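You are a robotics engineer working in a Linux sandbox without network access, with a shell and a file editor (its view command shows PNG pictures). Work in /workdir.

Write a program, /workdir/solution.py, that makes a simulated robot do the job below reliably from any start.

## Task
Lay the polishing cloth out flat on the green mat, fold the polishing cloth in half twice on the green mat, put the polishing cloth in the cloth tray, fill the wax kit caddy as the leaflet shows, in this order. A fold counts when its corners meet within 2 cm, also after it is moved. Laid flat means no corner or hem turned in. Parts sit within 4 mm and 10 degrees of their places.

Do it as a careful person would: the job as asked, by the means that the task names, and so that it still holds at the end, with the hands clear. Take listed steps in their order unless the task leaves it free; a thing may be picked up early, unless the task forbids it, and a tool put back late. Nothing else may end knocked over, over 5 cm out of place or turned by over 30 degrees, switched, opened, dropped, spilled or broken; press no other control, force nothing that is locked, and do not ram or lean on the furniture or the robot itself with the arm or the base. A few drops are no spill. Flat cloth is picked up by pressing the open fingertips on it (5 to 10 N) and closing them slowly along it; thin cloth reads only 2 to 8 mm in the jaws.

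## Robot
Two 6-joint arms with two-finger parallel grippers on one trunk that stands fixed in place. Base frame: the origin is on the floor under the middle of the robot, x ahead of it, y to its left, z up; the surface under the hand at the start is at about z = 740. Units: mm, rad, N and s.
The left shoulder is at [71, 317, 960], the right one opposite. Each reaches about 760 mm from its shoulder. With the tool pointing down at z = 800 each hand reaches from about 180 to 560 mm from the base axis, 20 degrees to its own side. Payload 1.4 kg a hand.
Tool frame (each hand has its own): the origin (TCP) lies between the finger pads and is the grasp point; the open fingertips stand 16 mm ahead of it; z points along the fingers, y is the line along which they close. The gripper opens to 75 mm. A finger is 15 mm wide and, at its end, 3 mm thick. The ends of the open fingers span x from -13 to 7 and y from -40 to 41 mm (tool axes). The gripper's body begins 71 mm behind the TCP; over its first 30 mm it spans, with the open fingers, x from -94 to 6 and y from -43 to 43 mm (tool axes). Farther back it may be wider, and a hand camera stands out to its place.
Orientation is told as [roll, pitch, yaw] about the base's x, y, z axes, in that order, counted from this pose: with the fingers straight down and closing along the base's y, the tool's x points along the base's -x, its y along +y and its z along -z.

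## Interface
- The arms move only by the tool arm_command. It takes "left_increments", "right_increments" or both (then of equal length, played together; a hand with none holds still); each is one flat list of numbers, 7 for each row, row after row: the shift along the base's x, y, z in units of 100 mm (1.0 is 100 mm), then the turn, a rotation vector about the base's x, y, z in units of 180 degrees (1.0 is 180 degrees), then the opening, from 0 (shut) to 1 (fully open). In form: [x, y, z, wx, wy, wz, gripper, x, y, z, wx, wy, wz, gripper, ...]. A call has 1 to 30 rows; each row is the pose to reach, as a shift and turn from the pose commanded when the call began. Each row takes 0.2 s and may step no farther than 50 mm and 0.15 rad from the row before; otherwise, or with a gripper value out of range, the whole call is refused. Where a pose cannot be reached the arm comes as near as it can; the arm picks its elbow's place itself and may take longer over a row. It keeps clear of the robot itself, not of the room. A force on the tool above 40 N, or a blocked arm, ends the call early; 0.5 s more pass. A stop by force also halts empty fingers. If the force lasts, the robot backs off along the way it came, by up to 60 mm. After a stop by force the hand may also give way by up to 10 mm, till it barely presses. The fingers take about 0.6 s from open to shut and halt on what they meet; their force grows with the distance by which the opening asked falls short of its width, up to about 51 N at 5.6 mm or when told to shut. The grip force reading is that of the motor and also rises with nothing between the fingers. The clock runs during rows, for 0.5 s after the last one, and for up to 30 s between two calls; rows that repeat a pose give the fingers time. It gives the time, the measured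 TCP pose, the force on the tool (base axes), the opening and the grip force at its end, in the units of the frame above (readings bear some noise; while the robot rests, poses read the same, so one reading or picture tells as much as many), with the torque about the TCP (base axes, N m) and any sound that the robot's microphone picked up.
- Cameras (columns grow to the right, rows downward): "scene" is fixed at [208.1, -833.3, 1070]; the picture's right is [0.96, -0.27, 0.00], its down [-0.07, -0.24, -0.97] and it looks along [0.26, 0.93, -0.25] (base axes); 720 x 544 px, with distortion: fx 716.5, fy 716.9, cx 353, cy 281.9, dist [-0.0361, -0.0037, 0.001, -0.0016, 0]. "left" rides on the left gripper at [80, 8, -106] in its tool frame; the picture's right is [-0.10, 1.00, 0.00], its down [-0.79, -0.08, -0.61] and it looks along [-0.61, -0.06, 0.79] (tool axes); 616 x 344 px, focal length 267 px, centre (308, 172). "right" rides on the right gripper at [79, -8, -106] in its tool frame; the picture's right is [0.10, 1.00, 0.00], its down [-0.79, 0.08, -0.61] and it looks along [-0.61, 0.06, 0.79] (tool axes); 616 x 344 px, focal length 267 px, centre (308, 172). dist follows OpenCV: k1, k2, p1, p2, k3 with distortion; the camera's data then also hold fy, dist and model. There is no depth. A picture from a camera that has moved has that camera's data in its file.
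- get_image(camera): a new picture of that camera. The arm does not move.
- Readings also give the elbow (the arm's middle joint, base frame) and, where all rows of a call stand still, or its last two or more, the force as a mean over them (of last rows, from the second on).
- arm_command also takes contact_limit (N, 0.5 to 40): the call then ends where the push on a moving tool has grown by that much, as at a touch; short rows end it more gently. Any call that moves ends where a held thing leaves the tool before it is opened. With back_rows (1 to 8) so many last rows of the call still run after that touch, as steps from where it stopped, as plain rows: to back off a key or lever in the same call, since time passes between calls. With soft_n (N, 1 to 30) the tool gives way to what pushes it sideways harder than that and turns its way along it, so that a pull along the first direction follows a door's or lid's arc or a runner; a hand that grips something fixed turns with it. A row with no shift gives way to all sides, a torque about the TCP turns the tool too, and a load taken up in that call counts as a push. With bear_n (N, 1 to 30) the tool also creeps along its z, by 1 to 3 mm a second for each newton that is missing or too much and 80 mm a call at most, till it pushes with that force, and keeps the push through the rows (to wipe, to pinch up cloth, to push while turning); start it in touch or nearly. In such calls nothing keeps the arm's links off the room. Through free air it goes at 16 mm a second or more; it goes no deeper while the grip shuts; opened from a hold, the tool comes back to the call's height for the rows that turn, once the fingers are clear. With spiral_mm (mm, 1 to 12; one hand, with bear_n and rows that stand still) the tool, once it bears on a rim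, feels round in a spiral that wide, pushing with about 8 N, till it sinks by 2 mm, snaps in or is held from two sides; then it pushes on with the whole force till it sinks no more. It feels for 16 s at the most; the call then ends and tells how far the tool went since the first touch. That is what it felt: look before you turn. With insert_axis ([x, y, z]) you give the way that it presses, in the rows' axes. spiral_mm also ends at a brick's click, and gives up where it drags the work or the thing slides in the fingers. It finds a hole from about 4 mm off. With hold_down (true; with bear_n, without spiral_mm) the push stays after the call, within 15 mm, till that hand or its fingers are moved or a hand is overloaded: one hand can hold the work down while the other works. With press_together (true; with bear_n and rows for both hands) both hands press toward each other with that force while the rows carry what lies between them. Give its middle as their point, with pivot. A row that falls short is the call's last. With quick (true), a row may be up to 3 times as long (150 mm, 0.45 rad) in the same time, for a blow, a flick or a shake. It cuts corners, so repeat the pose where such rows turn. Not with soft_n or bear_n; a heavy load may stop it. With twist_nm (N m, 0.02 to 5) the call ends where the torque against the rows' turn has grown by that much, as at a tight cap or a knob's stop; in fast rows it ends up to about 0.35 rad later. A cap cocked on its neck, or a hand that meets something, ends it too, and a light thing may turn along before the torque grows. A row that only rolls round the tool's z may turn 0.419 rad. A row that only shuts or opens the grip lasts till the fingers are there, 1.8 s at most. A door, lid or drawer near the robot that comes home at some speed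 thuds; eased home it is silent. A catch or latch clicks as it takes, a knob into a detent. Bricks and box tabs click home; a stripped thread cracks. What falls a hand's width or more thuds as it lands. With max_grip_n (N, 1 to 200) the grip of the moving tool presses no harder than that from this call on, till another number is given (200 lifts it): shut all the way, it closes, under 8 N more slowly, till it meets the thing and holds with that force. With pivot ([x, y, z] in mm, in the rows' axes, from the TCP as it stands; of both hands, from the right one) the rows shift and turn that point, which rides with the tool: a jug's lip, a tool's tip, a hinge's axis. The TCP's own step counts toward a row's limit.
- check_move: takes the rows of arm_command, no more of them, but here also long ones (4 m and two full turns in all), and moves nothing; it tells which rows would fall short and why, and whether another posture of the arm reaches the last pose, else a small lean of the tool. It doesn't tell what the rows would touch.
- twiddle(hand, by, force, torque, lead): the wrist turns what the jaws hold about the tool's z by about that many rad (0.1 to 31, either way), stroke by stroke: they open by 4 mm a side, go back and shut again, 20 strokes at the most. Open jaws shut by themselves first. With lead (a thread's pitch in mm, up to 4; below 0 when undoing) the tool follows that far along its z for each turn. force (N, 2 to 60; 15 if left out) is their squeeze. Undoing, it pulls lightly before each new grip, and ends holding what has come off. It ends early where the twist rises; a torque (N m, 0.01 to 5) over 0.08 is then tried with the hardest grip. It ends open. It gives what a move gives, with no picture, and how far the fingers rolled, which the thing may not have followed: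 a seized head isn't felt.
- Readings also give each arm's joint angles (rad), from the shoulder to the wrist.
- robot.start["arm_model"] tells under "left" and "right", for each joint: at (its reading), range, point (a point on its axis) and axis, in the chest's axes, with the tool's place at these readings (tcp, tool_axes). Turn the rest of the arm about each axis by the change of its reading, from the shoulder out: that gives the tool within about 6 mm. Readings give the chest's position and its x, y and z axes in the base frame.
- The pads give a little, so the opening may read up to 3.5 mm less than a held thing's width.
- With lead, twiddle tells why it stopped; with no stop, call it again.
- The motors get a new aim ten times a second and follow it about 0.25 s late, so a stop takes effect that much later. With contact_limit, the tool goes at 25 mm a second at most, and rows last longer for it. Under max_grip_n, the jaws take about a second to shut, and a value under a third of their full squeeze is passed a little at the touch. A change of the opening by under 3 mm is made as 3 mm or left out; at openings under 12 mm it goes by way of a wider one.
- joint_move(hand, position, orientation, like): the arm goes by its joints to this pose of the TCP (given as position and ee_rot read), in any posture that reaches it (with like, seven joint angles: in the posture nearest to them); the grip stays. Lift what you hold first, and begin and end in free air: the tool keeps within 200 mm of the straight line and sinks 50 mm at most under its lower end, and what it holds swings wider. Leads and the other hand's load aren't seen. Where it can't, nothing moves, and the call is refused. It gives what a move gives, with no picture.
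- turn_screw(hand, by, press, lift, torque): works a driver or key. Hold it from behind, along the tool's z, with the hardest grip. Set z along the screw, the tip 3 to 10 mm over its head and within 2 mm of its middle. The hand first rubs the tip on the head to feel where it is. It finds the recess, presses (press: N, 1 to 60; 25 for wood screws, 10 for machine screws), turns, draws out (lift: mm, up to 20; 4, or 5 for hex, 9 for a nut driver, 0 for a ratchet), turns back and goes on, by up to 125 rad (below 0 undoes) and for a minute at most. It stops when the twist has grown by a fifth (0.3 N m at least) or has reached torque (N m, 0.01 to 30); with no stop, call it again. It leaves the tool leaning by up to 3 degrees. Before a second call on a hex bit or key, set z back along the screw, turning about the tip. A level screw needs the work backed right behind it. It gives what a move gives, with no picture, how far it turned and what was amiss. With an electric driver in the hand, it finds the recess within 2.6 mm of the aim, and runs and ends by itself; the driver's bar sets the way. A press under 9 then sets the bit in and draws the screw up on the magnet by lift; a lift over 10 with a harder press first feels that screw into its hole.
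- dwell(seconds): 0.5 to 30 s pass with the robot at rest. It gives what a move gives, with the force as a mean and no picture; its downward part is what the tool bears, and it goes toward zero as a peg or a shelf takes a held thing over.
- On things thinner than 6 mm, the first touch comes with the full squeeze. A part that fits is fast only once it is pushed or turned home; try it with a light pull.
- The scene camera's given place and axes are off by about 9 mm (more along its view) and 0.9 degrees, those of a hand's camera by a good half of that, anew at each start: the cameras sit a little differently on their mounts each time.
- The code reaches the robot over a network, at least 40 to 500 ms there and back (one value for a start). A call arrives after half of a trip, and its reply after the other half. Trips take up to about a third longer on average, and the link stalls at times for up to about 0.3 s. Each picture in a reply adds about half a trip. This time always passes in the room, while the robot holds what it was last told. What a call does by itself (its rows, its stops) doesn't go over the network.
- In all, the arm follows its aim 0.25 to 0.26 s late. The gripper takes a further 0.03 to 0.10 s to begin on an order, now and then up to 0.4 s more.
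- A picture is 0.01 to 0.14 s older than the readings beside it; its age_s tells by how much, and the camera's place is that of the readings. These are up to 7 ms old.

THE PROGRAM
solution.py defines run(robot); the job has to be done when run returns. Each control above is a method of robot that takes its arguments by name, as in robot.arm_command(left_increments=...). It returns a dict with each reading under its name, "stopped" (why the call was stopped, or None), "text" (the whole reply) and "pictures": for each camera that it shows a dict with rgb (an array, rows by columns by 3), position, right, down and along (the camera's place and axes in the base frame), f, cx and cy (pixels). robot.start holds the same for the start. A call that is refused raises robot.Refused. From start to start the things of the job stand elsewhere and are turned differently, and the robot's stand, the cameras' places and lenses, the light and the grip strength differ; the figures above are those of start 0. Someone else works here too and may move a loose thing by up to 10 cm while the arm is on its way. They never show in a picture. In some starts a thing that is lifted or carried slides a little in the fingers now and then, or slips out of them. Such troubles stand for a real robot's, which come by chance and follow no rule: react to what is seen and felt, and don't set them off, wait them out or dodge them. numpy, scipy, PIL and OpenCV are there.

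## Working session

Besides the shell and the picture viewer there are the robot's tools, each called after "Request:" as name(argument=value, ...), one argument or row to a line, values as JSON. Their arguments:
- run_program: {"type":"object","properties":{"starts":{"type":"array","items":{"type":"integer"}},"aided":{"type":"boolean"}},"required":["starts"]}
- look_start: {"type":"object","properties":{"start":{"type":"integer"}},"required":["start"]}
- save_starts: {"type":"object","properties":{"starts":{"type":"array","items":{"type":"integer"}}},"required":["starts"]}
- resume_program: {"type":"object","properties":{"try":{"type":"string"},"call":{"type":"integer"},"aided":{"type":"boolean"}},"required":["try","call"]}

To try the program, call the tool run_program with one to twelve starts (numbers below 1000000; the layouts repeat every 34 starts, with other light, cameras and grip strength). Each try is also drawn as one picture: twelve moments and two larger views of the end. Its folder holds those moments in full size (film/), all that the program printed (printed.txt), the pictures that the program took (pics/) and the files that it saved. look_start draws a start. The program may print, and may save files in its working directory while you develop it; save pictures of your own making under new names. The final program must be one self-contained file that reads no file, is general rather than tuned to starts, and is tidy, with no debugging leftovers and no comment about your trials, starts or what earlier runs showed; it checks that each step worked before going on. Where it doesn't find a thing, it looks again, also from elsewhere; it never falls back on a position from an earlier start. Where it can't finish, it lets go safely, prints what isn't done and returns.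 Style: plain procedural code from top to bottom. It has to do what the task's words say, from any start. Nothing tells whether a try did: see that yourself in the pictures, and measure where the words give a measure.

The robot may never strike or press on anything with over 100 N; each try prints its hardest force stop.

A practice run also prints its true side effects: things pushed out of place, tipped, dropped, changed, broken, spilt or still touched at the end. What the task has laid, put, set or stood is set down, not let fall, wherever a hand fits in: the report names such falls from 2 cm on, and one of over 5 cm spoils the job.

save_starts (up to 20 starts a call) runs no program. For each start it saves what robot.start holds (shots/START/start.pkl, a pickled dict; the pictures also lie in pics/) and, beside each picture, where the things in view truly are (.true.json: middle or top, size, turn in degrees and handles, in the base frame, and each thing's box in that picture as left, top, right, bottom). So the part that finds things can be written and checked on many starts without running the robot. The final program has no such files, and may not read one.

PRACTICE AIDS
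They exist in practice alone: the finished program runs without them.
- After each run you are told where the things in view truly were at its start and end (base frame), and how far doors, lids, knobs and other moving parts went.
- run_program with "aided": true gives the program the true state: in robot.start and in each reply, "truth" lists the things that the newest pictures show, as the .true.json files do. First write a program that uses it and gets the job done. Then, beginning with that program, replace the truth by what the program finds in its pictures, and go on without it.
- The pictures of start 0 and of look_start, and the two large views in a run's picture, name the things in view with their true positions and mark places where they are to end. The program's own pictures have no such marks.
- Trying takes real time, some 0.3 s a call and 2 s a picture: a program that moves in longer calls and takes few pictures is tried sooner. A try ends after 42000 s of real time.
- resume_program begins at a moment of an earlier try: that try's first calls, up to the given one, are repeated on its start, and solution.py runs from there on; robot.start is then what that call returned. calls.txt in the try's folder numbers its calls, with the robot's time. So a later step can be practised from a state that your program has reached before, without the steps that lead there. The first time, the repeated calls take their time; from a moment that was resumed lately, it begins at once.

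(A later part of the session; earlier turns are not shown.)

```bash
cd /workdir; cat src/p2_motion.py
```

```text
# ---------------------------------------------------------------- clearance

def hand_points(opening):
    """Points on the fingers, the gripper's body and the camera's stick, in the tool frame."""
    points = []
    for z, back, thick in FINGER_PROFILE:
        for x, side in itertools.product(np.linspace(6, back, 2 + int(6 - back) // 22), (-1, 1)):
            points += [(x, side * opening / 2, z), (x, side * (opening / 2 + thick * (1 - (6 - x) / 170)), z)]
    points += itertools.product((-94, -69, -44, -19, 6), (-47, -24, 0, 24, 47), (-71, -98))
    points += [(x, 0, -112) for x in (20, 40, 60)]
    points += itertools.product((70, 102), (-19, 19), (-98, -128))
    return np.array(points, float)


def arm_balls(hand, q):
    """Centres and radii of balls that cover the wrist and the two long links."""
    places, _, position, axes = chain(hand, q + errors_of(hand)[OFFSET])
    shoulder, elbow, knuckle, wrist = (places[..., k, :] for k in (1, 2, 3, 4))
    centres = [wrist + axes[..., 2] * 40, wrist, (wrist + knuckle) / 2, knuckle]
    centres += [elbow + (knuckle - elbow) * k / 4 for k in range(4)] + [(shoulder + elbow) / 2]
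    return np.stack(centres, -2) + errors_of(hand)[SHIFT], np.array([36, 52, 52, 42, 45, 40, 40, 40, 45.0])


def box_distance(points, box):
    centre, axes, half = box
    beyond = np.abs((points - centre) @ axes) - half
    return length(np.maximum(beyond, 0)) + np.minimum(beyond.max(-1), 0)


def post_distance(points, xy, radius, top):
    out, up = length(points[..., :2] - xy) - radius, points[..., 2] - top
    return np.hypot(np.maximum(out, 0), np.maximum(up, 0)) + np.minimum(np.maximum(out, up), 0)


def room_distance(points, ignore=()):
    """Distance from points to the nearest thing that stands on the table or belongs to the robot's trunk."""
    nearest = box_distance(points, (np.array([-20.0, 0, 875]), np.eye(3), np.array([150.0, 400, 45])))
    nearest = np.minimum(nearest, post_distance(points, np.array([-40.0, 0]), 60, 1700))
    for name, box in state["fixtures"].items():
        if name not in ignore:
            nearest = np.minimum(nearest, box_distance(points, box))
    for name, part in state["parts"].items():
        if name not in ignore:
            for radius, height in part["shape"]:
                nearest = np.minimum(nearest, post_distance(points, part["xy"], radius, part["foot"] + height))
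    return nearest


def clearance(hand, q, opening, ignore=(), other=None):
    """Least gap between an arm at q and the room or the other arm; the fingertips may touch the table."""
    position, axes = true_pose(hand, q)
    model = hand_points(opening)
    points = position[..., None, :] + model @ np.swapaxes(axes, -1, -2)
    centres, radii = arm_balls(hand, q)
    gap = np.minimum(room_distance(points, ignore).min(-1), (room_distance(centres[..., :8, :], ignore) - radii[:8]).min(-1))
    gap = np.minimum(gap, points[..., model[:, 2] < -30, 2].min(-1) - TABLE_Z)
    if "arm" not in ignore:
        other = state["goal"][OTHER[hand]] if other is None else other
        gap = np.minimum(gap, arms_gap(hand, q, other))
    return np.nan_to_num(gap, nan=-99.0)


def arms_gap(hand, q, other):
    balls = []
    for name, angles in ((hand, q), (OTHER[hand], other)):
        centres, radii = arm_balls(name, angles)
        position, axes = true_pose(name, angles)
        extra = np.array([[-44, 0, -75], [-5, 0, -45], [0, 0, -5], [84, 0, -112], [40, 0, -112.0]])
        balls.append((np.concatenate([centres, position[..., None, :] + extra @ np.swapaxes(axes, -1, -2)], -2),
                      np.r_[radii, 68, 52, 30, 24, 15]))
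    (mine, my_radii), (theirs, their_radii) = balls
    return (length(mine[..., :, None, :] - theirs[..., None, :, :]) - my_radii[:, None] - their_radii).min((-1, -2))


# ---------------------------------------------------------------- motion

def goal_pose(hand):
    return true_pose(hand, state["goal"][hand])


def straight(first, second, count):
    """Poses on the line from one pose to another, without the first."""
    share = np.arange(1, count + 1)[:, None] / count
    return first[0] + share * (second[0] - first[0]), spun(share * turn_between(first[1], second[1])) @ first[1]


def line_rows(hand, start, position, axes, step):
    first = true_pose(hand, start)
    count = max(length(position - first[0]) / step, length(turn_between(first[1], axes)) / min(0.12, step / 120))
    return motor_angles(hand, *straight(first, (position, axes), int(np.ceil(count + 1e-6))))


def joint_rows(hand, start, end, step):
    fine = start + np.linspace(0, 1, 41)[:, None] * (end - start)
    _, _, positions, axes = chain(hand, fine)
    turns = Rotation.from_matrix(axes[1:] @ np.swapaxes(axes[:-1], 1, 2)).magnitude()
    effort = np.r_[0, np.cumsum(np.maximum(length(np.diff(positions, axis=0)) / step, turns / 0.12) + 1e-9)]
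    share = np.interp(np.linspace(0, effort[-1], int(np.ceil(effort[-1])) + 1)[1:], effort, np.linspace(0, 1, 41))
    return start + share[:, None] * (end - start)


def play(paths, grips=None, rest=0, **options):
    """Run rows of motor angles, for one hand or both. Tells whether all of them were carried out."""
    grips = grips or {}
    count = max([len(rows) for rows in paths.values()] + [np.size(grip) for grip in grips.values()])
    tracks = {}
    for hand in set(paths) | set(grips):
        rows = np.reshape(paths.get(hand, state["goal"][hand]), (-1, 6))
        if np.isnan(rows).any():
            raise GiveUp("a pose is out of reach")
        rows = rows[np.minimum(np.arange(count + rest), len(rows) - 1)]
        grip = np.atleast_1d(grips.get(hand, state["grip"][hand]))
        tracks[hand] = rows, grip[np.minimum(np.arange(count + rest), len(grip) - 1)]
    for begin in range(0, count + rest, 30):
        increments = {}
        for hand, (rows, grip) in tracks.items():
            increments[hand + "_increments"] = rows_to_increments(hand, rows[begin:begin + 30], grip[begin:begin + 30], hand in paths)
        reading = state["reading"] = state["robot"].arm_command(**increments, **options)
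        for hand in tracks:  #DEV
            log(" ", hand, len(increments[hand + "_increments"]) // 7, "rows to", goal_pose(hand)[0], "off", tool_pose(hand)[0] - goal_pose(hand)[0], "F", reading[hand + "_force"], "w", jaw_width(hand), reading["stopped"] or "", [v for k, v in reading.items() if "out of reach" in k or "sound" in k or "heard" in k] or "")  #DEV
        if reading["stopped"] or any("out of reach" in key for key in reading):
            for hand in tracks:
                state["goal"][hand] = state["aim"][hand] = read_angles(hand)
                state["sense"][hand] = np.zeros(6)
            return False
    return True


def rows_to_increments(hand, rows, grips, moving):
    """The rows of one call; each joint is led by as much as friction holds it back."""
    _, _, origin, origin_axes = chain(hand, state["aim"][hand])
    numbers = []
    for q, grip in zip(rows, grips):
        if moving and np.any(q != state["goal"][hand]):
            state["sense"][hand] = np.clip(state["sense"][hand] + (q - state["goal"][hand]) / 0.003, -1, 1)
            state["goal"][hand], state["aim"][hand] = q, q + FRICTION_LAG * state["sense"][hand]
        _, _, position, axes = chain(hand, state["aim"][hand])
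        numbers += [*((position - origin) / 100), *(turn_between(origin_axes, axes) / np.pi), np.clip(grip / FULL_OPENING, 0, 1)]
    state["grip"][hand] = grips[-1]
    return [float(number) for number in numbers]


def slide(hand, position, axes=None, step=25.0, grip=None, **options):
    """Move the tool on a straight line."""
    axes = goal_pose(hand)[1] if axes is None else axes
    rows = line_rows(hand, state["goal"][hand], np.asarray(position, float), axes, step)
    return play({hand: rows}, None if grip is None else {hand: grip}, **options)


def settle(hands, within=1.5, tries=2):
    """Push the joints that friction has left short of their goal."""
    for _ in range(tries):
        increments = {}
        for hand in hands:
            if length(tool_pose(hand)[0] - goal_pose(hand)[0]) > within:
                q, aim = read_angles(hand), state["aim"][hand]
                missing = state["goal"][hand] + GEAR_PLAY * read_sense(hand) - q
                way = np.sign(missing)
                pushed = q + missing + way * np.maximum(FRICTION_LAG * 0.8, way * (aim - q))
                pushed = np.where(np.abs(missing) > 0.1 * DEG, pushed, aim)
                pushed = state["goal"][hand] + np.clip(pushed - state["goal"][hand], -2 * DEG, 2 * DEG)
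                _, _, origin, origin_axes = chain(hand, aim)
                _, _, position, axes = chain(hand, pushed)
                row = [*((position - origin) / 100), *(turn_between(origin_axes, axes) / np.pi), state["grip"][hand] / FULL_OPENING]
                increments[hand + "_increments"] = [float(number) for number in row]
                state["aim"][hand] = pushed
        if not increments:
            return
        state["reading"] = state["robot"].arm_command(**increments)
        log("  settle", [tool_pose(hand)[0] - goal_pose(hand)[0] for hand in hands])  #DEV


def raised(hand, q, rise):
    """The posture that holds the tool higher, tilted outward as far as the wrist needs; or None."""
    position, axes = true_pose(hand, q)
    outward = np.array([np.cos(q[0]), np.sin(q[0]), 0.0])
    tilt, back = combinations(np.arange(0, 70, 6) * DEG, np.array([0.0, 25, 50, -25]))
    options = motor_angles(hand, position + rise * UP - back[:, None] * outward, spun(tilt[:, None] * np.cross(outward, UP)) @ axes)
    cost = np.where(slack(options) > 0.01, tilt + np.abs(back) / 60, np.inf)
    return options[np.argmin(cost)] if np.isfinite(cost.min()) else None


def route(hand, end, opening, ignore=(), step=42.0, load=None):
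    """Rows to a posture that keep clear of the room: direct if possible, else over the top."""
    start = state["goal"][hand]

    def gaps(rows):
        gap = clearance(hand, rows, opening, ignore)
        position, axes = true_pose(hand, rows)
        gap = np.minimum(gap, position[:, 2] - MAT_Z)
        if load is not None:
            points = position[:, None] + load @ np.swapaxes(axes, 1, 2)
            gap = np.minimum(gap, np.minimum(room_distance(points, ignore), points[..., 2] - TABLE_Z).min(-1))
        return gap

    first, last = gaps(np.array([start, end]))
    best, best_score = None, -np.inf
    for rise_start, rise_end in sorted(itertools.product((0, 50, 110, 180), repeat=2), key=sum):
        stops = [start, raised(hand, start, rise_start) if rise_start else start, raised(hand, end, rise_end) if rise_end else end, end]
        if any(stop is None for stop in stops):
            continue
        legs = [(a, b) for a, b in zip(stops, stops[1:]) if a is not b]
        fine = np.vstack([joint_rows(hand, a, b, 14.0) for a, b in legs])
        way = np.cumsum(length(np.diff(true_pose(hand, np.vstack([start, fine]))[0], axis=0)))
        wanted = np.minimum(25, np.minimum(first - 2 + 0.2 * way, last - 2 + 0.2 * (way[-1] - way)))
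        score = (gaps(fine) - wanted).min()
        if score > best_score:
            best, best_score = legs, score
        if score >= 0:
            break
    if best_score < -15:
        return None
    return np.vstack([joint_rows(hand, a, b, step) for a, b in best])


def carry_rows(hand, start, positions, end_axes=None, exact_end=False, opening=0.0, ignore=()):
    """Rows that take the TCP through the positions, the tool tilted outward as far as the arm needs; or None."""
    axes = true_pose(hand, start)[1]
    end_axes = axes if end_axes is None else end_axes
    turned = straight((np.zeros(3), axes), (np.zeros(3), end_axes), len(positions))[1]
    tilts = np.arange(-45, 86, 2.5) * DEG
    level = int(np.argmin(np.abs(tilts)))
    pitch_axis = np.cross(unit(at_height(positions - SHOULDER[hand], 0)), UP)
    extra = spun((tilts[:, None] * pitch_axis[:, None]).reshape(-1, 3)).reshape(len(positions), -1, 3, 3)
    options = motor_angles(hand, positions[:, None], extra @ turned[:, None])
    gap = clearance(hand, options, opening, tuple(ignore) + ("arm",))
    cost = np.where((slack(options) > 0) & (gap > 0), tilts ** 2 + (np.maximum(20 - gap, 0) / 10) ** 2, np.inf)
    jump = np.abs(np.arange(len(tilts))[:, None] - np.arange(len(tilts)))
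    jump = np.where(jump <= 2, 0.02 * jump ** 2, np.inf)
    total, came_from = jump[level] + cost[0], []
    for row_cost in cost[1:]:
        came_from.append(np.argmin(total + jump, 1))
        total = np.min(total + jump, 1) + row_cost
    chosen = [level if exact_end else int(np.argmin(total))]
    if not np.isfinite(total[chosen[0]]):
        return None
    for links in came_from[::-1]:
        chosen.append(links[chosen[-1]])
    return options[np.arange(len(positions)), chosen[::-1]]


def paced(hand, start, rows):
    """The rows, with more put in where one would step or turn too far."""
    rows = np.vstack([start, rows])
    return np.vstack([joint_rows(hand, a, b, 44.0) for a, b in zip(rows, rows[1:])])


def polyline(points, step):
    """Evenly spaced positions along the points, without the first."""
    points = np.asarray(points, float)
    way = np.r_[0, np.cumsum(length(np.diff(points, axis=0)))]
    marks = np.linspace(0, way[-1], max(1, int(np.ceil(way[-1] / step))) + 1)[1:]
    return np.stack([np.interp(marks, way, points[:, k]) for k in range(points.shape[1])], -1)


def travel(hand, end, grip=None, ignore=(), step=42.0, load=None):
    """Go to a posture through free air."""
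    opening = state["grip"][hand] if grip is None else grip
    rows = route(hand, end, max(opening, jaw_width(hand)), ignore, step, load)
    if rows is None:
        park(OTHER[hand])
        rows = route(hand, end, max(opening, jaw_width(hand)), ignore, step, load)
    if rows is None:
        raise GiveUp("there is no free way for the %s arm" % hand)
    return play({hand: rows}, {hand: opening})


def park(hand):
    """Fold an arm away, high up on its own side."""
    sign = 1 if hand == "left" else -1
    q = np.array([sign * 0.75, -0.15, 1.65, 1.35, 0.0, 0.0])
    if np.abs(state["goal"][hand] - q).max() > 0.05:
        rows = route(hand, q, jaw_width(hand))
        if rows is not None:
            play({hand: rows})
```

```bash
cd /workdir; cat src/p3_sight.py
```

```text
# ---------------------------------------------------------------- cameras and calibration

def project(view, points):
    local = (points - view["place"]) @ view["axes"]
    return local[..., :2] / np.maximum(local[..., 2:], 1e-3) * view["f"] + view["centre"]


def rays(view, pixels):
    flat = (np.asarray(pixels, float) - view["centre"]) / view["f"]
    return at_height(flat, 1.0) @ view["axes"].T


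def on_plane(view, pixels, z):
    ray = rays(view, pixels)
    return view["place"] + ray * ((z - view["place"][2]) / np.minimum(ray[..., 2], -1e-3))[..., None]


def sample(image, pixels):
    """Colours or values of a picture at any array of pixels."""
    flat = np.asarray(pixels, np.float32).reshape(-1, 2)
    padded = np.resize(flat, (-(-len(flat) // 1000), 1000, 2))
    values = cv2.remap(image, padded, None, cv2.INTER_LINEAR, borderMode=cv2.BORDER_REPLICATE)
    return values.reshape((-1,) + image.shape[2:])[:len(flat)].reshape(pixels.shape[:-1] + image.shape[2:])


def free_pixels(hand, opening):
    """The part of a hand's picture that its own gripper does not hide."""
    f, centre, size = state["lens"][hand]
    place, axes = camera_pose(hand, np.zeros(3), np.eye(3))
    view = {"place": place, "axes": axes, "f": f, "centre": centre}
    points = hand_points(opening)
    points = points[points[:, 0] < 10]
    mask = np.ones(size[::-1], np.uint8)
    finger = points[:, 2] > -70
    for part in (finger & (np.arange(len(points)) // 2 % 2 == 0), finger & (np.arange(len(points)) // 2 % 2 == 1), ~finger):
        cv2.fillConvexPoly(mask, cv2.convexHull(project(view, points[part]).round().astype(np.int32)), 0)
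    rail = project(view, np.array([[8, -60, -62], [8, 60, -62], [8, 60, -100], [8, -60, -100.0]]))
    cv2.fillConvexPoly(mask, rail.round().astype(np.int32), 0)
    return cv2.erode(mask, np.ones((7, 7), np.uint8))


def sees(view, points):
    """Whether points fall on the free part of a picture."""
    pixels = project(view, points)
    inside = np.all((pixels > 2) & (pixels < np.array(view["free"].shape[::-1]) - 3), -1)
    return inside & (sample(view["free"], np.clip(pixels, -9, 9999)) > 0)


def look(hand):
    """A new picture with the best known pose of its camera."""
    picture = state["robot"].get_image(camera=hand)["pictures"][hand]
    place, turned = state["mount"][hand]
    axes = given_axes(picture) @ turned.T
    q = solve_chain(hand, picture["position"] - axes @ place, axes)
    view = {"hand": hand, "rgb": picture["rgb"], "q": read_angles(hand) if np.isnan(q).any() else q,
            "sense": read_sense(hand), "opening": jaw_width(hand), "f": picture["f"],
            "centre": np.array([picture["cx"], picture["cy"]])}
    place_view(view)
    state["pictures"].append(view)
    view["number"] = len(state["pictures"])  #DEV
    log("  picture", view["number"], hand)  #DEV
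    return view


def place_view(view):
    view["place"], view["axes"] = camera_pose(view["hand"], *true_pose(view["hand"], view["q"], view["sense"]))
    view["free"] = free_pixels(view["hand"], view["opening"])
    view["soft"] = cv2.GaussianBlur(view["rgb"].astype(np.float32), (0, 0), 0.8) + 4


def camera_slopes(view, target):
    """How the camera shifts and turns, relative to the target, with each number of the estimate."""
    hand = view["hand"]
    places, axes, _, tool = chain(hand, view["q"] + joint_error(hand, view["q"]))
    torque = gravity_torque(hand, view["q"])
    joints = np.vstack([np.cross(axes, view["place"] - places).T, axes.T])
    own = np.zeros((6, 30))
    own[:, OFFSET], own[:, SAG], own[:, PLAY] = joints, joints * torque, joints * np.tanh(torque / 0.05)
    own[:3, SHIFT], own[:3, CAMERA_SHIFT], own[3:, CAMERA_TURN] = np.eye(3), tool, tool
    own[:, LEAN] = np.vstack([np.cross(np.eye(3), view["place"] - SHOULDER[hand]).T, np.eye(3)])
    slopes = np.zeros((6, len(state["estimate"])))
    slopes[:, SLOTS[hand]] = own
    swing = np.cross(UP, view["place"] - at_height(errors_of(target), 0))
    slopes[:, SLOTS[target]] = -np.array([[1, 0, 0, 0, 0, 0], [0, 1, 0, 0, 0, 0], [*swing, *UP]]).T
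    return slopes


def learn(slopes, miss, noise):
    """Kalman update of the estimate."""
    gain = state["doubt"] @ slopes.T @ np.linalg.inv(slopes @ state["doubt"] @ slopes.T + noise)
    state["estimate"] = state["estimate"] + gain @ miss
    state["doubt"] = state["doubt"] - gain @ slopes @ state["doubt"]


def register(view, target, misfit, gates):
    """Fit a picture's camera to the edges of the mat or the caddy, and learn from the correction.

    misfit(view) gives each edge point's distance, in pixels, from the target's nearest edge.
    """
    slopes = camera_slopes(view, target)
    jitter = np.diag(np.r_[np.full(3, 0.7), np.full(3, 0.15 * DEG)] ** 2)
    root = np.linalg.cholesky(slopes @ state["doubt"] @ slopes.T + jitter)

    def moved(numbers):
        change = root @ numbers
        return dict(view, place=view["place"] + change[:3], axes=spun(change[3:]) @ view["axes"])

    numbers = np.zeros(6)
    for gate in gates:
        near = np.abs(misfit(moved(numbers))) < gate
        if near.sum() < 40:
            return False
        weight = min(1.0, np.sqrt(60 / near.sum())) / max(0.4, gate / 8)

        def residuals(numbers):
            miss = np.clip(misfit(moved(numbers))[near], -2 * gate, 2 * gate)
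            return np.r_[weight * miss / np.sqrt(1 + (3 * miss / gate) ** 2) ** 0.5, numbers]

        fit = least_squares(residuals, numbers, method="lm", max_nfev=80)
        numbers = fit.x
    log("   ", target, "points", near.sum(), "of", len(near), "rms %.2f" % np.std(misfit(moved(numbers))[near]), "surprise %.1f" % length(numbers), "shift", (root @ numbers)[:3], "turn", (root @ numbers)[3:] / DEG)  #DEV
    if length(numbers) > 9:
        return False
    seen = fit.jac[:-6] @ np.linalg.inv(root)
    basis, triangle = np.linalg.qr(seen)
    before = errors_of(target).copy()
    learn(triangle @ slopes, triangle @ root @ numbers - basis.T @ fit.fun[:-6], triangle @ jitter @ triangle.T + np.eye(6))
    fitted, after = moved(numbers), errors_of(target)
    swing = turn(2, after[2] - before[2])
    view["place"] = at_height(after, 0) + swing @ (fitted["place"] - at_height(before, 0))
    view["axes"] = swing @ fitted["axes"]
    return True


def place_target(target, pose, spread):
    """Start the estimate of the mat's or the caddy's place and turn afresh."""
    slot = SLOTS[target]
    state["estimate"][slot] = pose
    state["doubt"][slot, :] = state["doubt"][:, slot] = 0
    state["doubt"][slot, slot] = np.diag(np.square(spread))


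def to_local(target, points):
    x, y, yaw = errors_of(target)
    return (points[..., :2] - (x, y)) @ turn(2, yaw)[:2, :2]


def from_local(target, points):
    x, y, yaw = errors_of(target)
    return np.asarray(points, float) @ turn(2, yaw)[:2, :2].T + (x, y)


def learn_fingertips(hand):
    """Tie the camera to the fingers, whose outline is the same in all pictures of the open hand."""
    f, centre, _ = state["lens"][hand]
    images = [view["soft"] for view in state["pictures"] if view["hand"] == hand and view["opening"] > FULL_OPENING - 1]
    profile = FINGER_PROFILE[:4]
    outline = np.vstack([np.c_[np.full(4, 5.5), profile[:, 2], profile[:, 0]][::-1], [5.5, 0, TIP_AHEAD],
                         np.c_[profile[:, 1], np.zeros(4), profile[:, 0]]]) + (0, FULL_OPENING / 2, 0)
    outline = np.vstack([np.linspace(a, b, 5, endpoint=False) for a, b in zip(outline, outline[1:])])

    def expected(points, change=np.zeros(6)):
        kept = state["estimate"].copy()
        errors_of(hand)[CAMERA_SHIFT.start:] += change
        place, axes = camera_pose(hand, np.zeros(3), np.eye(3))
        state["estimate"] = kept
        return project({"place": place, "axes": axes, "f": f, "centre": centre}, points)

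    miss = []
    for side in (-1, 1):
        pixels = expected(outline * (1, side, 1))
        normals = unit(across(np.gradient(pixels, axis=0)))
        shift = np.zeros(2)
        for span, step in ((22, 1.0), (1.5, 0.25)):
            shifts = shift + table_grid((-span, -span), (span + step, span + step), step).reshape(-1, 2)
            spots = pixels + shifts[:, None]
            contrast = sum(np.sqrt(length(sample(image, spots + normals) - sample(image, spots - normals))) for image in images)
            shift = shifts[np.argmax(contrast.mean(1))]
        miss += list(shift)
    tips = np.array([[0, side * (FULL_OPENING / 2 + 2), 5.0] for side in (-1, 1)])
    slopes = np.zeros((4, len(state["estimate"])))
    slopes[:, SLOTS[hand]][:, CAMERA_SHIFT.start:] = np.array([(expected(tips, change) - expected(tips)).ravel() * 1e3 for change in np.eye(6) * 1e-3]).T
    log("  fingertips", hand, "miss", np.array(miss))  #DEV
    if abs(miss[0] - miss[2]) > 20 or abs(miss[1] - miss[3]) > 6:
        return False
    learn(slopes, np.array(miss), np.eye(4) * 0.7 ** 2)
    return True


def viewpoint(hand, points, wish, opening=0.0, ignore=(), steady=25.0):
    """A posture whose camera is near the wished place and shows the points."""
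    tilt, side, spin, dx, dy, dz = combinations(np.array([-20, -8, 4, 16, 30, 45]) * DEG, np.arange(-30, 31, 15) * DEG,
                                                np.arange(-100, 101, 25) * DEG, [0, -45, -100, -170], [0, -50, 50], [0, -45, 45])
    outward = unit(at_height(wish - SHOULDER[hand], 0))
    places = wish + dx[:, None] * outward + dy[:, None] * np.cross(UP, outward) + dz[:, None] * UP
    axes = tool_turn(bearing(places - SHOULDER[hand]), tilt, side, spin)
    offset, camera_axes = camera_pose(hand, np.zeros(3), axes)
    f, centre, size = state["lens"][hand]
    local = (points - places[:, None]) @ camera_axes
    pixels = np.clip(local[..., :2] / np.maximum(local[..., 2:], 1e-3) * f + centre, -1, size) + 1
    room = cv2.distanceTransform(np.pad(free_pixels(hand, opening), 1), cv2.DIST_L2, 3)
    shown = np.minimum(room[pixels[..., 1].astype(int), pixels[..., 0].astype(int)], 12).mean(1) / 12
    cost = 900 * (1 - shown) + length(places - wish)
    order = np.argsort(cost)[:3000]
    q = motor_angles(hand, (places - offset)[order], axes[order])
    cost = cost[order] + steady * np.abs(q - state["goal"][hand]).max(1)
    usable = np.nonzero(slack(q) > 0.01)[0]
    usable = usable[np.argsort(cost[usable])]
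    for begin in range(0, len(usable), 60):
        batch = usable[begin:begin + 60]
        clear = (clearance(hand, q[batch], opening, tuple(ignore) + ("arm",)) > 25) & (true_pose(hand, q[batch])[0][:, 2] > state.get("floor", 800))
        if clear.any():
            return q[batch[np.argmax(clear)]]
    return None


def look_from(hand, points, wish, opening=0.0):
    q = viewpoint(hand, points, np.asarray(wish, float), opening)
    if q is not None:
        travel(hand, q, opening)
    return look(hand)


# ---------------------------------------------------------------- the mat

def mat_mask(soft):
    red, green, blue = np.moveaxis(soft, -1, 0)
    return (green > red * 1.04) & (green > blue * 0.98) & (green > 35) & (green < 180) & (green < red * 1.7)


def mat_points():
    corners = np.array([[1, 1], [0, 1], [-1, 1], [-1, 0], [-1, -1], [0, -1], [1, -1], [1, 0], [0, 0]])
    return at_height(from_local("mat", corners * MAT_HALF), MAT_Z)


def mat_edge_pixels(view):
    """Pixels where the mat borders on the wood, with the direction toward the wood."""
    mask = cv2.morphologyEx(mat_mask(view["soft"]).astype(np.uint8), cv2.MORPH_OPEN, np.ones((3, 3)))
    outlines = [c[:, 0] for c in cv2.findContours(mask, cv2.RETR_EXTERNAL, cv2.CHAIN_APPROX_NONE)[0] if cv2.contourArea(c) > 400]
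    pixels = np.vstack(outlines + [np.zeros((1, 2), int)])[::2].astype(float)
    blurred = cv2.GaussianBlur(mask.astype(np.float32), (0, 0), 2.5)
    outward = -unit(sample(np.dstack([cv2.Sobel(blurred, cv2.CV_32F, 1, 0), cv2.Sobel(blurred, cv2.CV_32F, 0, 1)]), pixels))
    steps = np.arange(-3, 6.01, 0.25)
    profile = sample(view["soft"], pixels[:, None] + steps[:, None] * outward[:, None])
    red, green, blue = profile[:, -3:].mean(1).T
    wood = (red > green * 1.03) & (red < green * 1.42) & (green > blue * 1.15) & (red > profile[:, 0, 0] * 1.4)
    wood &= np.all((pixels > 6) & (pixels < np.array(mask.shape[::-1]) - 7), 1)
    rise = np.diff(profile[..., 0] + profile[..., 1], axis=1)
    weight = np.maximum(rise - 0.5 * rise.max(1, keepdims=True), 0)
    return (pixels + (weight @ (steps[1:] - 0.125) / (weight.sum(1) + 1e-9))[:, None] * outward)[wood], outward[wood]


def register_on_mat(view, gates=(8, 3, 1.5)):
    pixels, outward = mat_edge_pixels(view)
    flat = at_height((pixels - view["centre"]) / view["f"], 1.0)
    corners = mat_points()[[0, 2, 4, 6, 0]]
    middle = mat_points()[8]

    def misfit(view):
        starts, ends = corners[:-1].copy(), corners[1:].copy()
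        facing = np.sum((view["place"] - starts) * ((starts + ends) / 2 - middle), 1) > 0
        starts[facing, 2] = ends[facing, 2] = TABLE_Z
        lines = np.cross(starts - view["place"], ends - view["place"]) @ view["axes"]
        lines /= length(lines[:, :2])[:, None]
        distance = flat @ lines.T * view["f"] + 1000 * (outward @ lines[:, :2].T < 0.9)
        return distance[np.arange(len(flat)), np.argmin(np.abs(distance), 1)]

    return register(view, "mat", misfit, gates)


def table_grid(low, high, cell):
    x, y = np.meshgrid(np.arange(low[0], high[0], cell), np.arange(low[1], high[1], cell))
    return np.stack([x, y], -1)


def locate_mat(views):
    """Best place and turn of the mat's rectangle over the green that the pictures show, and its share seen."""
    cell = 8.0
    grid = table_grid((-100, -1000), (1100, 1000), cell)
    votes = np.zeros(grid.shape[:2], np.float32)
    for view in views:
        points = at_height(grid, MAT_Z)
        colours = sample(view["soft"], np.clip(project(view, points), -9, 9999))
        wood = (colours[..., 0] > colours[..., 1] * 1.03) & (colours[..., 0] < colours[..., 1] * 1.42) & (colours[..., 1] > colours[..., 2] * 1.15)
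        votes += sees(view, points) * (mat_mask(colours) * 1.0 - wood + 0.7 * cloth_mask(colours))
    votes = np.clip(votes, -1, 1)
    best = (-np.inf, None)
    for yaw in np.arange(-45, 45, 3) * DEG:
        local = table_grid((-280, -280), (281, 281), cell) @ turn(2, yaw)[:2, :2]
        kernel = np.all(np.abs(local) < MAT_HALF, -1).astype(np.float32)
        score = cv2.filter2D(votes, -1, kernel / kernel.sum(), borderType=cv2.BORDER_CONSTANT)
        best = max(best, (float(score.max()), (*grid.reshape(-1, 2)[score.argmax()], yaw)))
    return np.array(best[1]), best[0]


def cloth_mask(soft):
    red, green, blue = np.moveaxis(soft, -1, 0)
    return (red > green * 1.42) & (green > blue * 0.95) & (red > 60) & (red < green * 3.2)


def calibrate():
    """Find the mat and learn the errors of both arms from pictures of it."""
    state["floor"] = 930.0
    views = [look(hand) for hand in HANDS]
    for hand, x, y in (("right", 420, -150), ("left", 420, 150), ("right", 420, -500), ("left", 420, 500)):
        pose, share = locate_mat(views)
        log("mat", pose[:2], pose[2] / DEG, "share %.2f" % share)  #DEV
        if share > 0.6:
            break
        spot = np.array([x, y, MAT_Z])
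        views.append(look_from(hand, spot + 150 * np.array([[1, 1, 0], [1, -1, 0], [-1, 1, 0], [-1, -1, 0]]), spot + (-170, 0, 420), FULL_OPENING))
    else:
        pose, share = locate_mat(views)
        if share < 0.4:
            raise GiveUp("the green mat was not found")
    place_target("mat", pose, (25, 25, 4 * DEG))
    for hand in sorted(HANDS, key=lambda name: length(SHOULDER[name][:2] - pose[:2])):
        sign = 1 if hand == "left" else -1
        if arms_gap(hand, state["goal"][hand], state["goal"][OTHER[hand]]) < 400:
            park(OTHER[hand])
        fitted, tips = 0, False
        for number, offset in enumerate(((-230, 60, 400), (-60, 200, 360), (-120, -120, 330), (-200, 160, 300), (-40, 40, 420),
                                         (-150, 250, 420), (-250, -60, 330), (-100, 100, 300))):
            view = look_from(hand, mat_points(), mat_points()[8] + np.array(offset) * (1, sign, 1), FULL_OPENING)
            fitted += register_on_mat(view, (8, 3, 1.5) if fitted > 1 else (50, 25, 10, 4, 1.5))
            tips = tips or (number >= 3 and learn_fingertips(hand))
            if fitted >= 4 and tips:
                break
        else:
            raise GiveUp("the %s camera could not be calibrated on the mat" % hand)
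    log("mat", errors_of("mat")[:2], errors_of("mat")[2] / DEG)  #DEV
```

```bash
cd /workdir; cat src/x_dev.py; echo ------; cat dev/e4.py; echo -----; cat dev/load.py; cat dev/build.py
```

```text
def dump(name="views"):
    keep = [{k: v for k, v in view.items() if k not in ("soft",)} for view in state["pictures"]]
    pickle.dump({"views": keep, **{k: v for k, v in state.items() if k not in ("robot", "pictures", "reading")}, "reading": {k: v for k, v in state["reading"].items() if k != "pictures"}}, open(name + ".pkl", "wb"))


def truth(name, cam="scene"):
    r = state["robot"].get_image(camera=cam)
    for t in r["truth"]:
        if t["name"] == name:
            return t


SHAPES = {"polish bottle": [(21, 115)], "glass rinse bottle": [(19, 110)], "tire gel bottle": [(17, 100)], "detailing brush": [(13, 129), (35, 30)],
          "car wax tin": [(28, 46)], "buffing pad": [(23, 55)], "waxing pad": [(23, 55)]}


def true_room():
    x, y, yaw = errors_of("mat")
    things = {t["name"]: t for t in state["robot"].start["truth"]}
    for name, shape in SHAPES.items():
        if name in things:
            state["parts"][name] = {"xy": np.array(things[name]["centre"][:2]), "foot": 740.0, "shape": shape}
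    state["fixtures"]["tray"] = (np.array([x, y - 355, 754]), np.eye(3), np.array([128, 113, 14.0]))
    state["fixtures"]["leaflet"] = (np.array([x + 228 + 65 + 40, y - 30, 872 - 20]), turn(1, 0.46), np.array([45, 260, 150.0]))


def cloth_truth(tag=""):
    t = None
    for cam in ("scene", "right", "left"):
        t = t or truth("polishing cloth", cam)
    if t is None:
        return None
    c = np.array(t["own_corners"])
    log("TRUTH", tag, c.astype(int).tolist(), "open", t["lies_open"], "top", t["top_z"], "sides", length(c - np.roll(c, 1, 0)))
    state.setdefault("truths", []).append((len(state["pictures"]), tag, t))
    return t


------
def pinch_posture(hand, xy, yaw, opening, leeway=0.0, z=MAT_Z):
    change, flip, tilt = combinations(np.linspace(-leeway, leeway, 7), [0, np.pi], np.arange(-20, 43, 4) * DEG)
    axes = tool_turn(yaw + change + flip, tilt)
    touch = np.c_[5.5 * np.clip(tilt * 20, -1, 1), 0 * tilt, 0 * tilt + TIP_AHEAD]
    positions = at_height(xy, z) - apply(axes, touch)
    q, above, below = (motor_angles(hand, positions + rise * UP, axes) for rise in (0, 45, -10))
    gap = clearance(hand, q, opening, ("arm",))
    cost = np.abs(tilt) + np.abs(change) + 0.15 * np.abs(q[:, 5]) + np.maximum(25 - gap, 0) / 25
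    cost[(np.minimum(slack(above), slack(below)) < 0.01) | (gap < 8)] = np.inf
    best = np.argmin(cost)
    return (cost[best], positions[best], axes[best]) if np.isfinite(cost[best]) else None


def pinch(hand, plan, opening, depth=7.0, hover=45.0):
    _, position, axes = plan
    travel(hand, motor_angles(hand, position + hover * UP, axes), opening)
    slide(hand, position + 14 * UP, axes, 16)
    settle([hand], 2.5, 1)
    slide(hand, position - depth * UP, axes, 8)
    look(hand)
    play({}, {hand: np.linspace(opening, 0, int(opening / 10) + 2)[1:]})
    look(hand)


def carry(hand, points, step=28.0, end_axes=None, exact_end=False):
    rows = carry_rows(hand, state["goal"][hand], polyline([goal_pose(hand)[0], *points], step), end_axes, exact_end)
    if rows is None:
        raise GiveUp("no way to carry %s" % (points,))
    return play({hand: paced(hand, state["goal"][hand], rows)})


def overview(hand):
    v = look_from(hand, mat_points(), mat_points()[8] + np.array([-40, 0, 380]))
    register_on_mat(v)
    v["overview"] = True
    return v


def run(robot):
    wake(robot)
    try:
        calibrate()
        true_room()
        state["floor"] = 870
        middle = mat_points()[8]
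        offset = middle - [t for t in robot.start["truth"] if t["name"] == "green mat"][0]["top"]
        hand = "left" if middle[1] > 20 else "right"
        park(OTHER[hand])
        variant = int(robot.start["right_position"][0] * 10) % 2
        t = cloth_truth("start")
        xy = np.array(t["centre"]) + offset
        pinch(hand, pinch_posture(hand, xy, bearing(xy - SHOULDER[hand]), 75, 0.5, MAT_Z + 8), 75, 0, 80)
        way = np.array([0, -1.0, 0]) if hand == "left" else np.array([0, 1.0, 0])
        for cycle in range(2):
            here = goal_pose(hand)[0]
            start = middle - way * (110 if cycle == 0 else 170) + (-20, 0, 0)
            height = 330 if cycle == 0 else 420
            carry(hand, [here + 120 * UP, start + height * UP], 35)
            t = cloth_truth("hanging")
            c = np.array(t["own_corners"]); low = np.argmin(c[:, 2]); hang = goal_pose(hand)[0][2] - c[low, 2]
            log("hang", hang, low)
            state["reading"] = robot.dwell(seconds=0.5)
            look(hand)
            end = start + way * (hang - 5) + 25 * UP
            carry(hand, [start + (hang - 5) * UP, start + way * hang * 0.6 + hang * 0.38 * UP, end], 30, tool_turn(bearing(end - SHOULDER[hand]) + state["goal"][hand][5]))
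            play({}, {hand: [25, 50]})
            slide(hand, goal_pose(hand)[0] + 70 * UP + way * 20, None, 30)
            overview(hand)
            t = cloth_truth("laid")
            if cycle == 1:
                break
            c = np.array(t["own_corners"]) + offset
            inward = unit((np.array(t["centre"]) + offset - c[low])[:2])
            xy = c[low, :2] + inward * 22
            log("variant", variant)
            plan = pinch_posture(hand, xy, bearing(inward) + variant * np.pi / 2, 45, 0.3)
            pinch(hand, plan, 45)
            way = -way
    finally:
        dump()
-----
import sys,os,pickle,glob,time; sys.path.insert(0,'/workdir'); os.chdir('/tmp')
import solution as S
from solution import *
np.set_printoptions(precision=1,suppress=True,linewidth=200)
def load(path):
    d=pickle.load(open(path if path.startswith('/') else '/workdir/runs/'+path+'/views.pkl','rb'))
    state.clear(); state.update(d); state['pictures']=d['views']; state['t0']=time.time()
    for v in d['views']: v['soft']=cv2.GaussianBlur(v['rgb'].astype(np.float32),(0,0),0.8)+4
    return d['views']
def show(ims,cols,name='m',scale=1):
    ims=[np.ascontiguousarray(i if i.ndim==3 else np.dstack([i]*3)).astype(np.uint8) for i in ims]
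    H=max(i.shape[0] for i in ims); W=max(i.shape[1] for i in ims)
    ims=[np.pad(i,((0,H-i.shape[0]),(0,W-i.shape[1]),(0,0))) for i in ims]
    ims+=[ims[0]*0]*(-len(ims)%cols)
    im=np.vstack([np.hstack(ims[k:k+cols]) for k in range(0,len(ims),cols)])
    if scale!=1: im=cv2.resize(im,None,fx=scale,fy=scale,interpolation=cv2.INTER_AREA if scale<1 else cv2.INTER_CUBIC)
    cv2.imwrite(f'/workdir/view/{name}.png',im[:,:,::-1])
def label(im,text):
    im=np.ascontiguousarray(im.astype(np.uint8)); cv2.putText(im,str(text),(3,14),0,0.5,(0,0,0),3); cv2.putText(im,str(text),(3,14),0,0.5,(255,255,0),1); return im
import sys,re
# usage: build.py out part1 part2 ... [--final]
args=[a for a in sys.argv[1:] if not a.startswith('--')]
text=''.join(open(f).read() for f in args[1:])
if '--final' in sys.argv:
    text=''.join(l for l in text.splitlines(True) if not l.rstrip().endswith('#DEV'))
    text=re.sub(r'\n{4,}','\n\n\n',text)
open(args[0],'w').write(text)
```

```bash
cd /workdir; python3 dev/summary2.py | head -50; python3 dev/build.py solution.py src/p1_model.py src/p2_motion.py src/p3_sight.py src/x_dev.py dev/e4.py
```

```text
0 mat 440,100 tray 440,-255 cad 607,544 47.0 | 419,408 284,472 330,388 695,348 353,685 408,509 514,367 | leaf    --    cam [208, -833, 1070] [] (544, 720) 0.24
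1 mat 490,-200 tray 490,-555 cad 592,177 -96.0 | 457,300 369,351 722,157 722,75 411,77 435,218 362,187 | leaf    --    cam [37, -1058, 1075] [] (544, 720) 0.25
2 mat 340,150 tray 340,-205 cad 515,562 -155.0 | 380,406 315,476 331,599 576,393 240,410 251,607 205,516 | leaf 665,89 cam [105, 1102, 1109] [] (544, 720) 0.27
3 mat 440,150 tray 440,-205 cad 543,599 85.0 | 718,475 418,590 524,403 611,412 282,429 313,587 310,513 | leaf    --    cam [73, 1102, 1134] [] (544, 720) 0.25
4 mat 390,-100 tray 390,-455 cad 534,318 103.0 | 380,207 318,456 479,145 617,118 289,181 256,255 261,346 | leaf    --    cam [33, 1260, 1240] [] (544, 720) 0.24
5 mat 390,100 tray 390,-255 cad 490,491 -90.0 | 371,427 369,361 314,484 652,375 276,388 371,590 286,560 | leaf    --    cam [-345, -1296, 1554] [] (544, 720) 0.26
6 mat 340,0 tray 340,-355 cad 447,417 81.0 | 314,347 210,431 319,425 576,262 225,275 320,574 177,361 | leaf    --    cam [196, 1068, 1108] [] (544, 720) 0.24
7 mat 440,150 tray 440,-205 cad 528,525 -98.0 | 676,562 393,539 262,670 689,409 319,425 323,620 313,508 | leaf    --    cam [149, -738, 1092] [] (544, 720) 0.24
8 mat 490,-100 tray 490,-455 cad 583,339 77.0 | 435,174 376,352 454,421 727,34 344,203 345,420 626,159 | leaf    --    cam [265, -974, 1262] [] (544, 720) 0.28
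9 mat 440,0 tray 440,-355 cad 600,385 9.0 | 639,75 409,434 395,374 589,256 407,282 359,531 321,321 | leaf    --    cam [113, 944, 1188] [] (544, 720) 0.28
10 mat    --    tray 440,-305 cad 633,466 -18.0 | 436,462 303,419 434,331 603,314 279,341 344,617 333,511 | leaf    --    cam [171, 1076, 1162] [] (544, 720) 0.28
11 mat 390,100 tray 390,-255 cad 564,542 125.0 | 287,448 485,368 326,585 624,311 255,365 357,509 397,376 | leaf    --    cam [30, -1128, 1141] [] (544, 720) 0.28
12 mat 440,-150 tray 440,-505 cad 542,205 -92.0 | 393,131 499,372 432,261 665,164 284,114 426,362 308,233 | leaf    --    cam [-120, -931, 1100] [] (544, 720) 0.27
13 mat 390,150 tray 390,-205 cad 519,603 67.0 | 352,419 362,596 325,708 671,353 242,445 257,635 423,413 | leaf    --    cam [125, 1142, 1186] [] (544, 720) 0.26
14 mat 490,-100 tray 490,-455 cad 585,318 -170.0 | 450,162 400,289 515,483 722,134 355,222 322,316 520,165 | leaf    --    cam [310, -965, 1312] [] (544, 720) 0.27
15 mat 340,100 tray 340,-255 cad 489,512 -5.0 | 315,333 269,555 286,476 602,331 201,406 201,564 222,677 | leaf    --    cam [-51, 1419, 1334] [] (544, 720) 0.27
16 mat 340,100 tray 340,-255 cad 436,449 -92.0 | 556,533 363,606 204,396 570,297 306,372 300,536 222,547 | leaf    --    cam [-11, 1360, 1293] [] (544, 720) 0.26
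17 mat 440,0 tray 440,-355 cad 545,350 -94.0 | 381,245 327,415 396,434 713,261 305,335 418,365 450,518 | leaf    --    cam [219, 1004, 1111] [] (544, 720) 0.21
18 mat 390,0 tray 390,-355 cad 542,401 -18.0 | 350,289 373,419 328,507 608,237 513,236 263,435 263,330 | leaf    --    cam [12, 1275, 1193] [] (544, 720) 0.27
19 mat 440,100 tray 440,-255 cad 583,592 -121.0 | 401,608 309,662 588,362 658,344 349,372 414,499 444,392 | leaf    --    cam [50, 1129, 1172] [] (544, 720) 0.29
20 mat 490,-100 tray 490,-455 cad 591,258 -88.0 | 477,195 406,331 463,261 748,161 345,177 473,391 364,258 | leaf    --    cam [267, 1254, 1238] [] (544, 720) 0.25
21 mat 490,-100 tray 490,-455 cad 580,255 -90.0 | 753,283 391,451 412,383 734,187 338,153 352,237 471,263 | leaf    --    cam [4, -922, 1155] [] (544, 720) 0.26
22 mat 440,250 tray 440,-105 cad 523,600 -84.0 | 328,576 366,686 395,537 674,400 450,796 294,656 328,779 | leaf    --    cam [-172, 1084, 1142] [] (544, 720) 0.25
23 mat 390,0 tray 390,-355 cad 460,353 -80.0 | 319,265 683,318 236,426 598,276 252,348 284,543 451,571 | leaf    --    cam [122, -890, 1073] [] (544, 720) 0.27
24 mat    --    tray 440,-205 cad 540,629 -91.0 | 476,398 420,697 375,626 654,460 355,394 304,626 349,484 | leaf    --    cam [46, 1113, 1198] [] (544, 720) 0.25
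25 mat 440,150 tray 440,-205 cad 543,510 -88.0 | 394,403 740,473 405,498 716,401 317,430 380,651 318,548 | leaf    --    cam [-812, 1911, 1535] [] (544, 720) 0.32
26 mat    --    tray 440,-405 cad 644,324 171.0 | 457,211 318,467 686,51 665,170 433,311 396,393 296,292 | leaf    --    cam [283, -989, 1223] [] (544, 720) 0.25
27 mat 490,0 tray 490,-355 cad 665,468 -125.0 | 344,302 428,270 618,254 754,264 506,277 373,409 411,548 | leaf    --    cam [233, 1002, 1237] [] (544, 720) 0.25
28 mat 440,-150 tray 440,-505 cad 541,253 -87.0 | 396,166 327,278 486,89 741,52 318,189 406,325 418,408 | leaf    --    cam [-61, -966, 1087] [] (544, 720) 0.26
29 mat 490,-100 tray 490,-455 cad 646,349 66.0 | 439,196 480,382 587,149 719,105 362,192 382,375 347,298 | leaf    --    cam [4, -1288, 1208] [] (544, 720) 0.27
30 mat 490,-100 tray 490,-455 cad 557,251 -84.0 | 423,172 511,422 419,283 686,237 341,158 348,407 352,298 | leaf    --    cam [72, -1259, 1382] [] (544, 720) 0.27
31 mat 390,0 tray 390,-355 cad 478,347 -85.0 | 269,364 620,374 375,530 606,290 285,272 266,480 358,349 | leaf    --    cam [-12, 853, 1301] [] (544, 720) 0.29
32 mat 390,-100 tray 390,-455 cad 589,288 -167.0 | 413,309 342,318 403,422 628,145 531,142 279,392 289,205 | leaf    --    cam [152, 828, 1266] [] (544, 720) 0.23
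33 mat 390,-100 tray 390,-455 cad 500,266 -88.0 | 380,204 394,268 264,360 618,206 298,187 356,357 277,283 | leaf    --    cam [114, 909, 1143] [] (544, 720) 0.26
```

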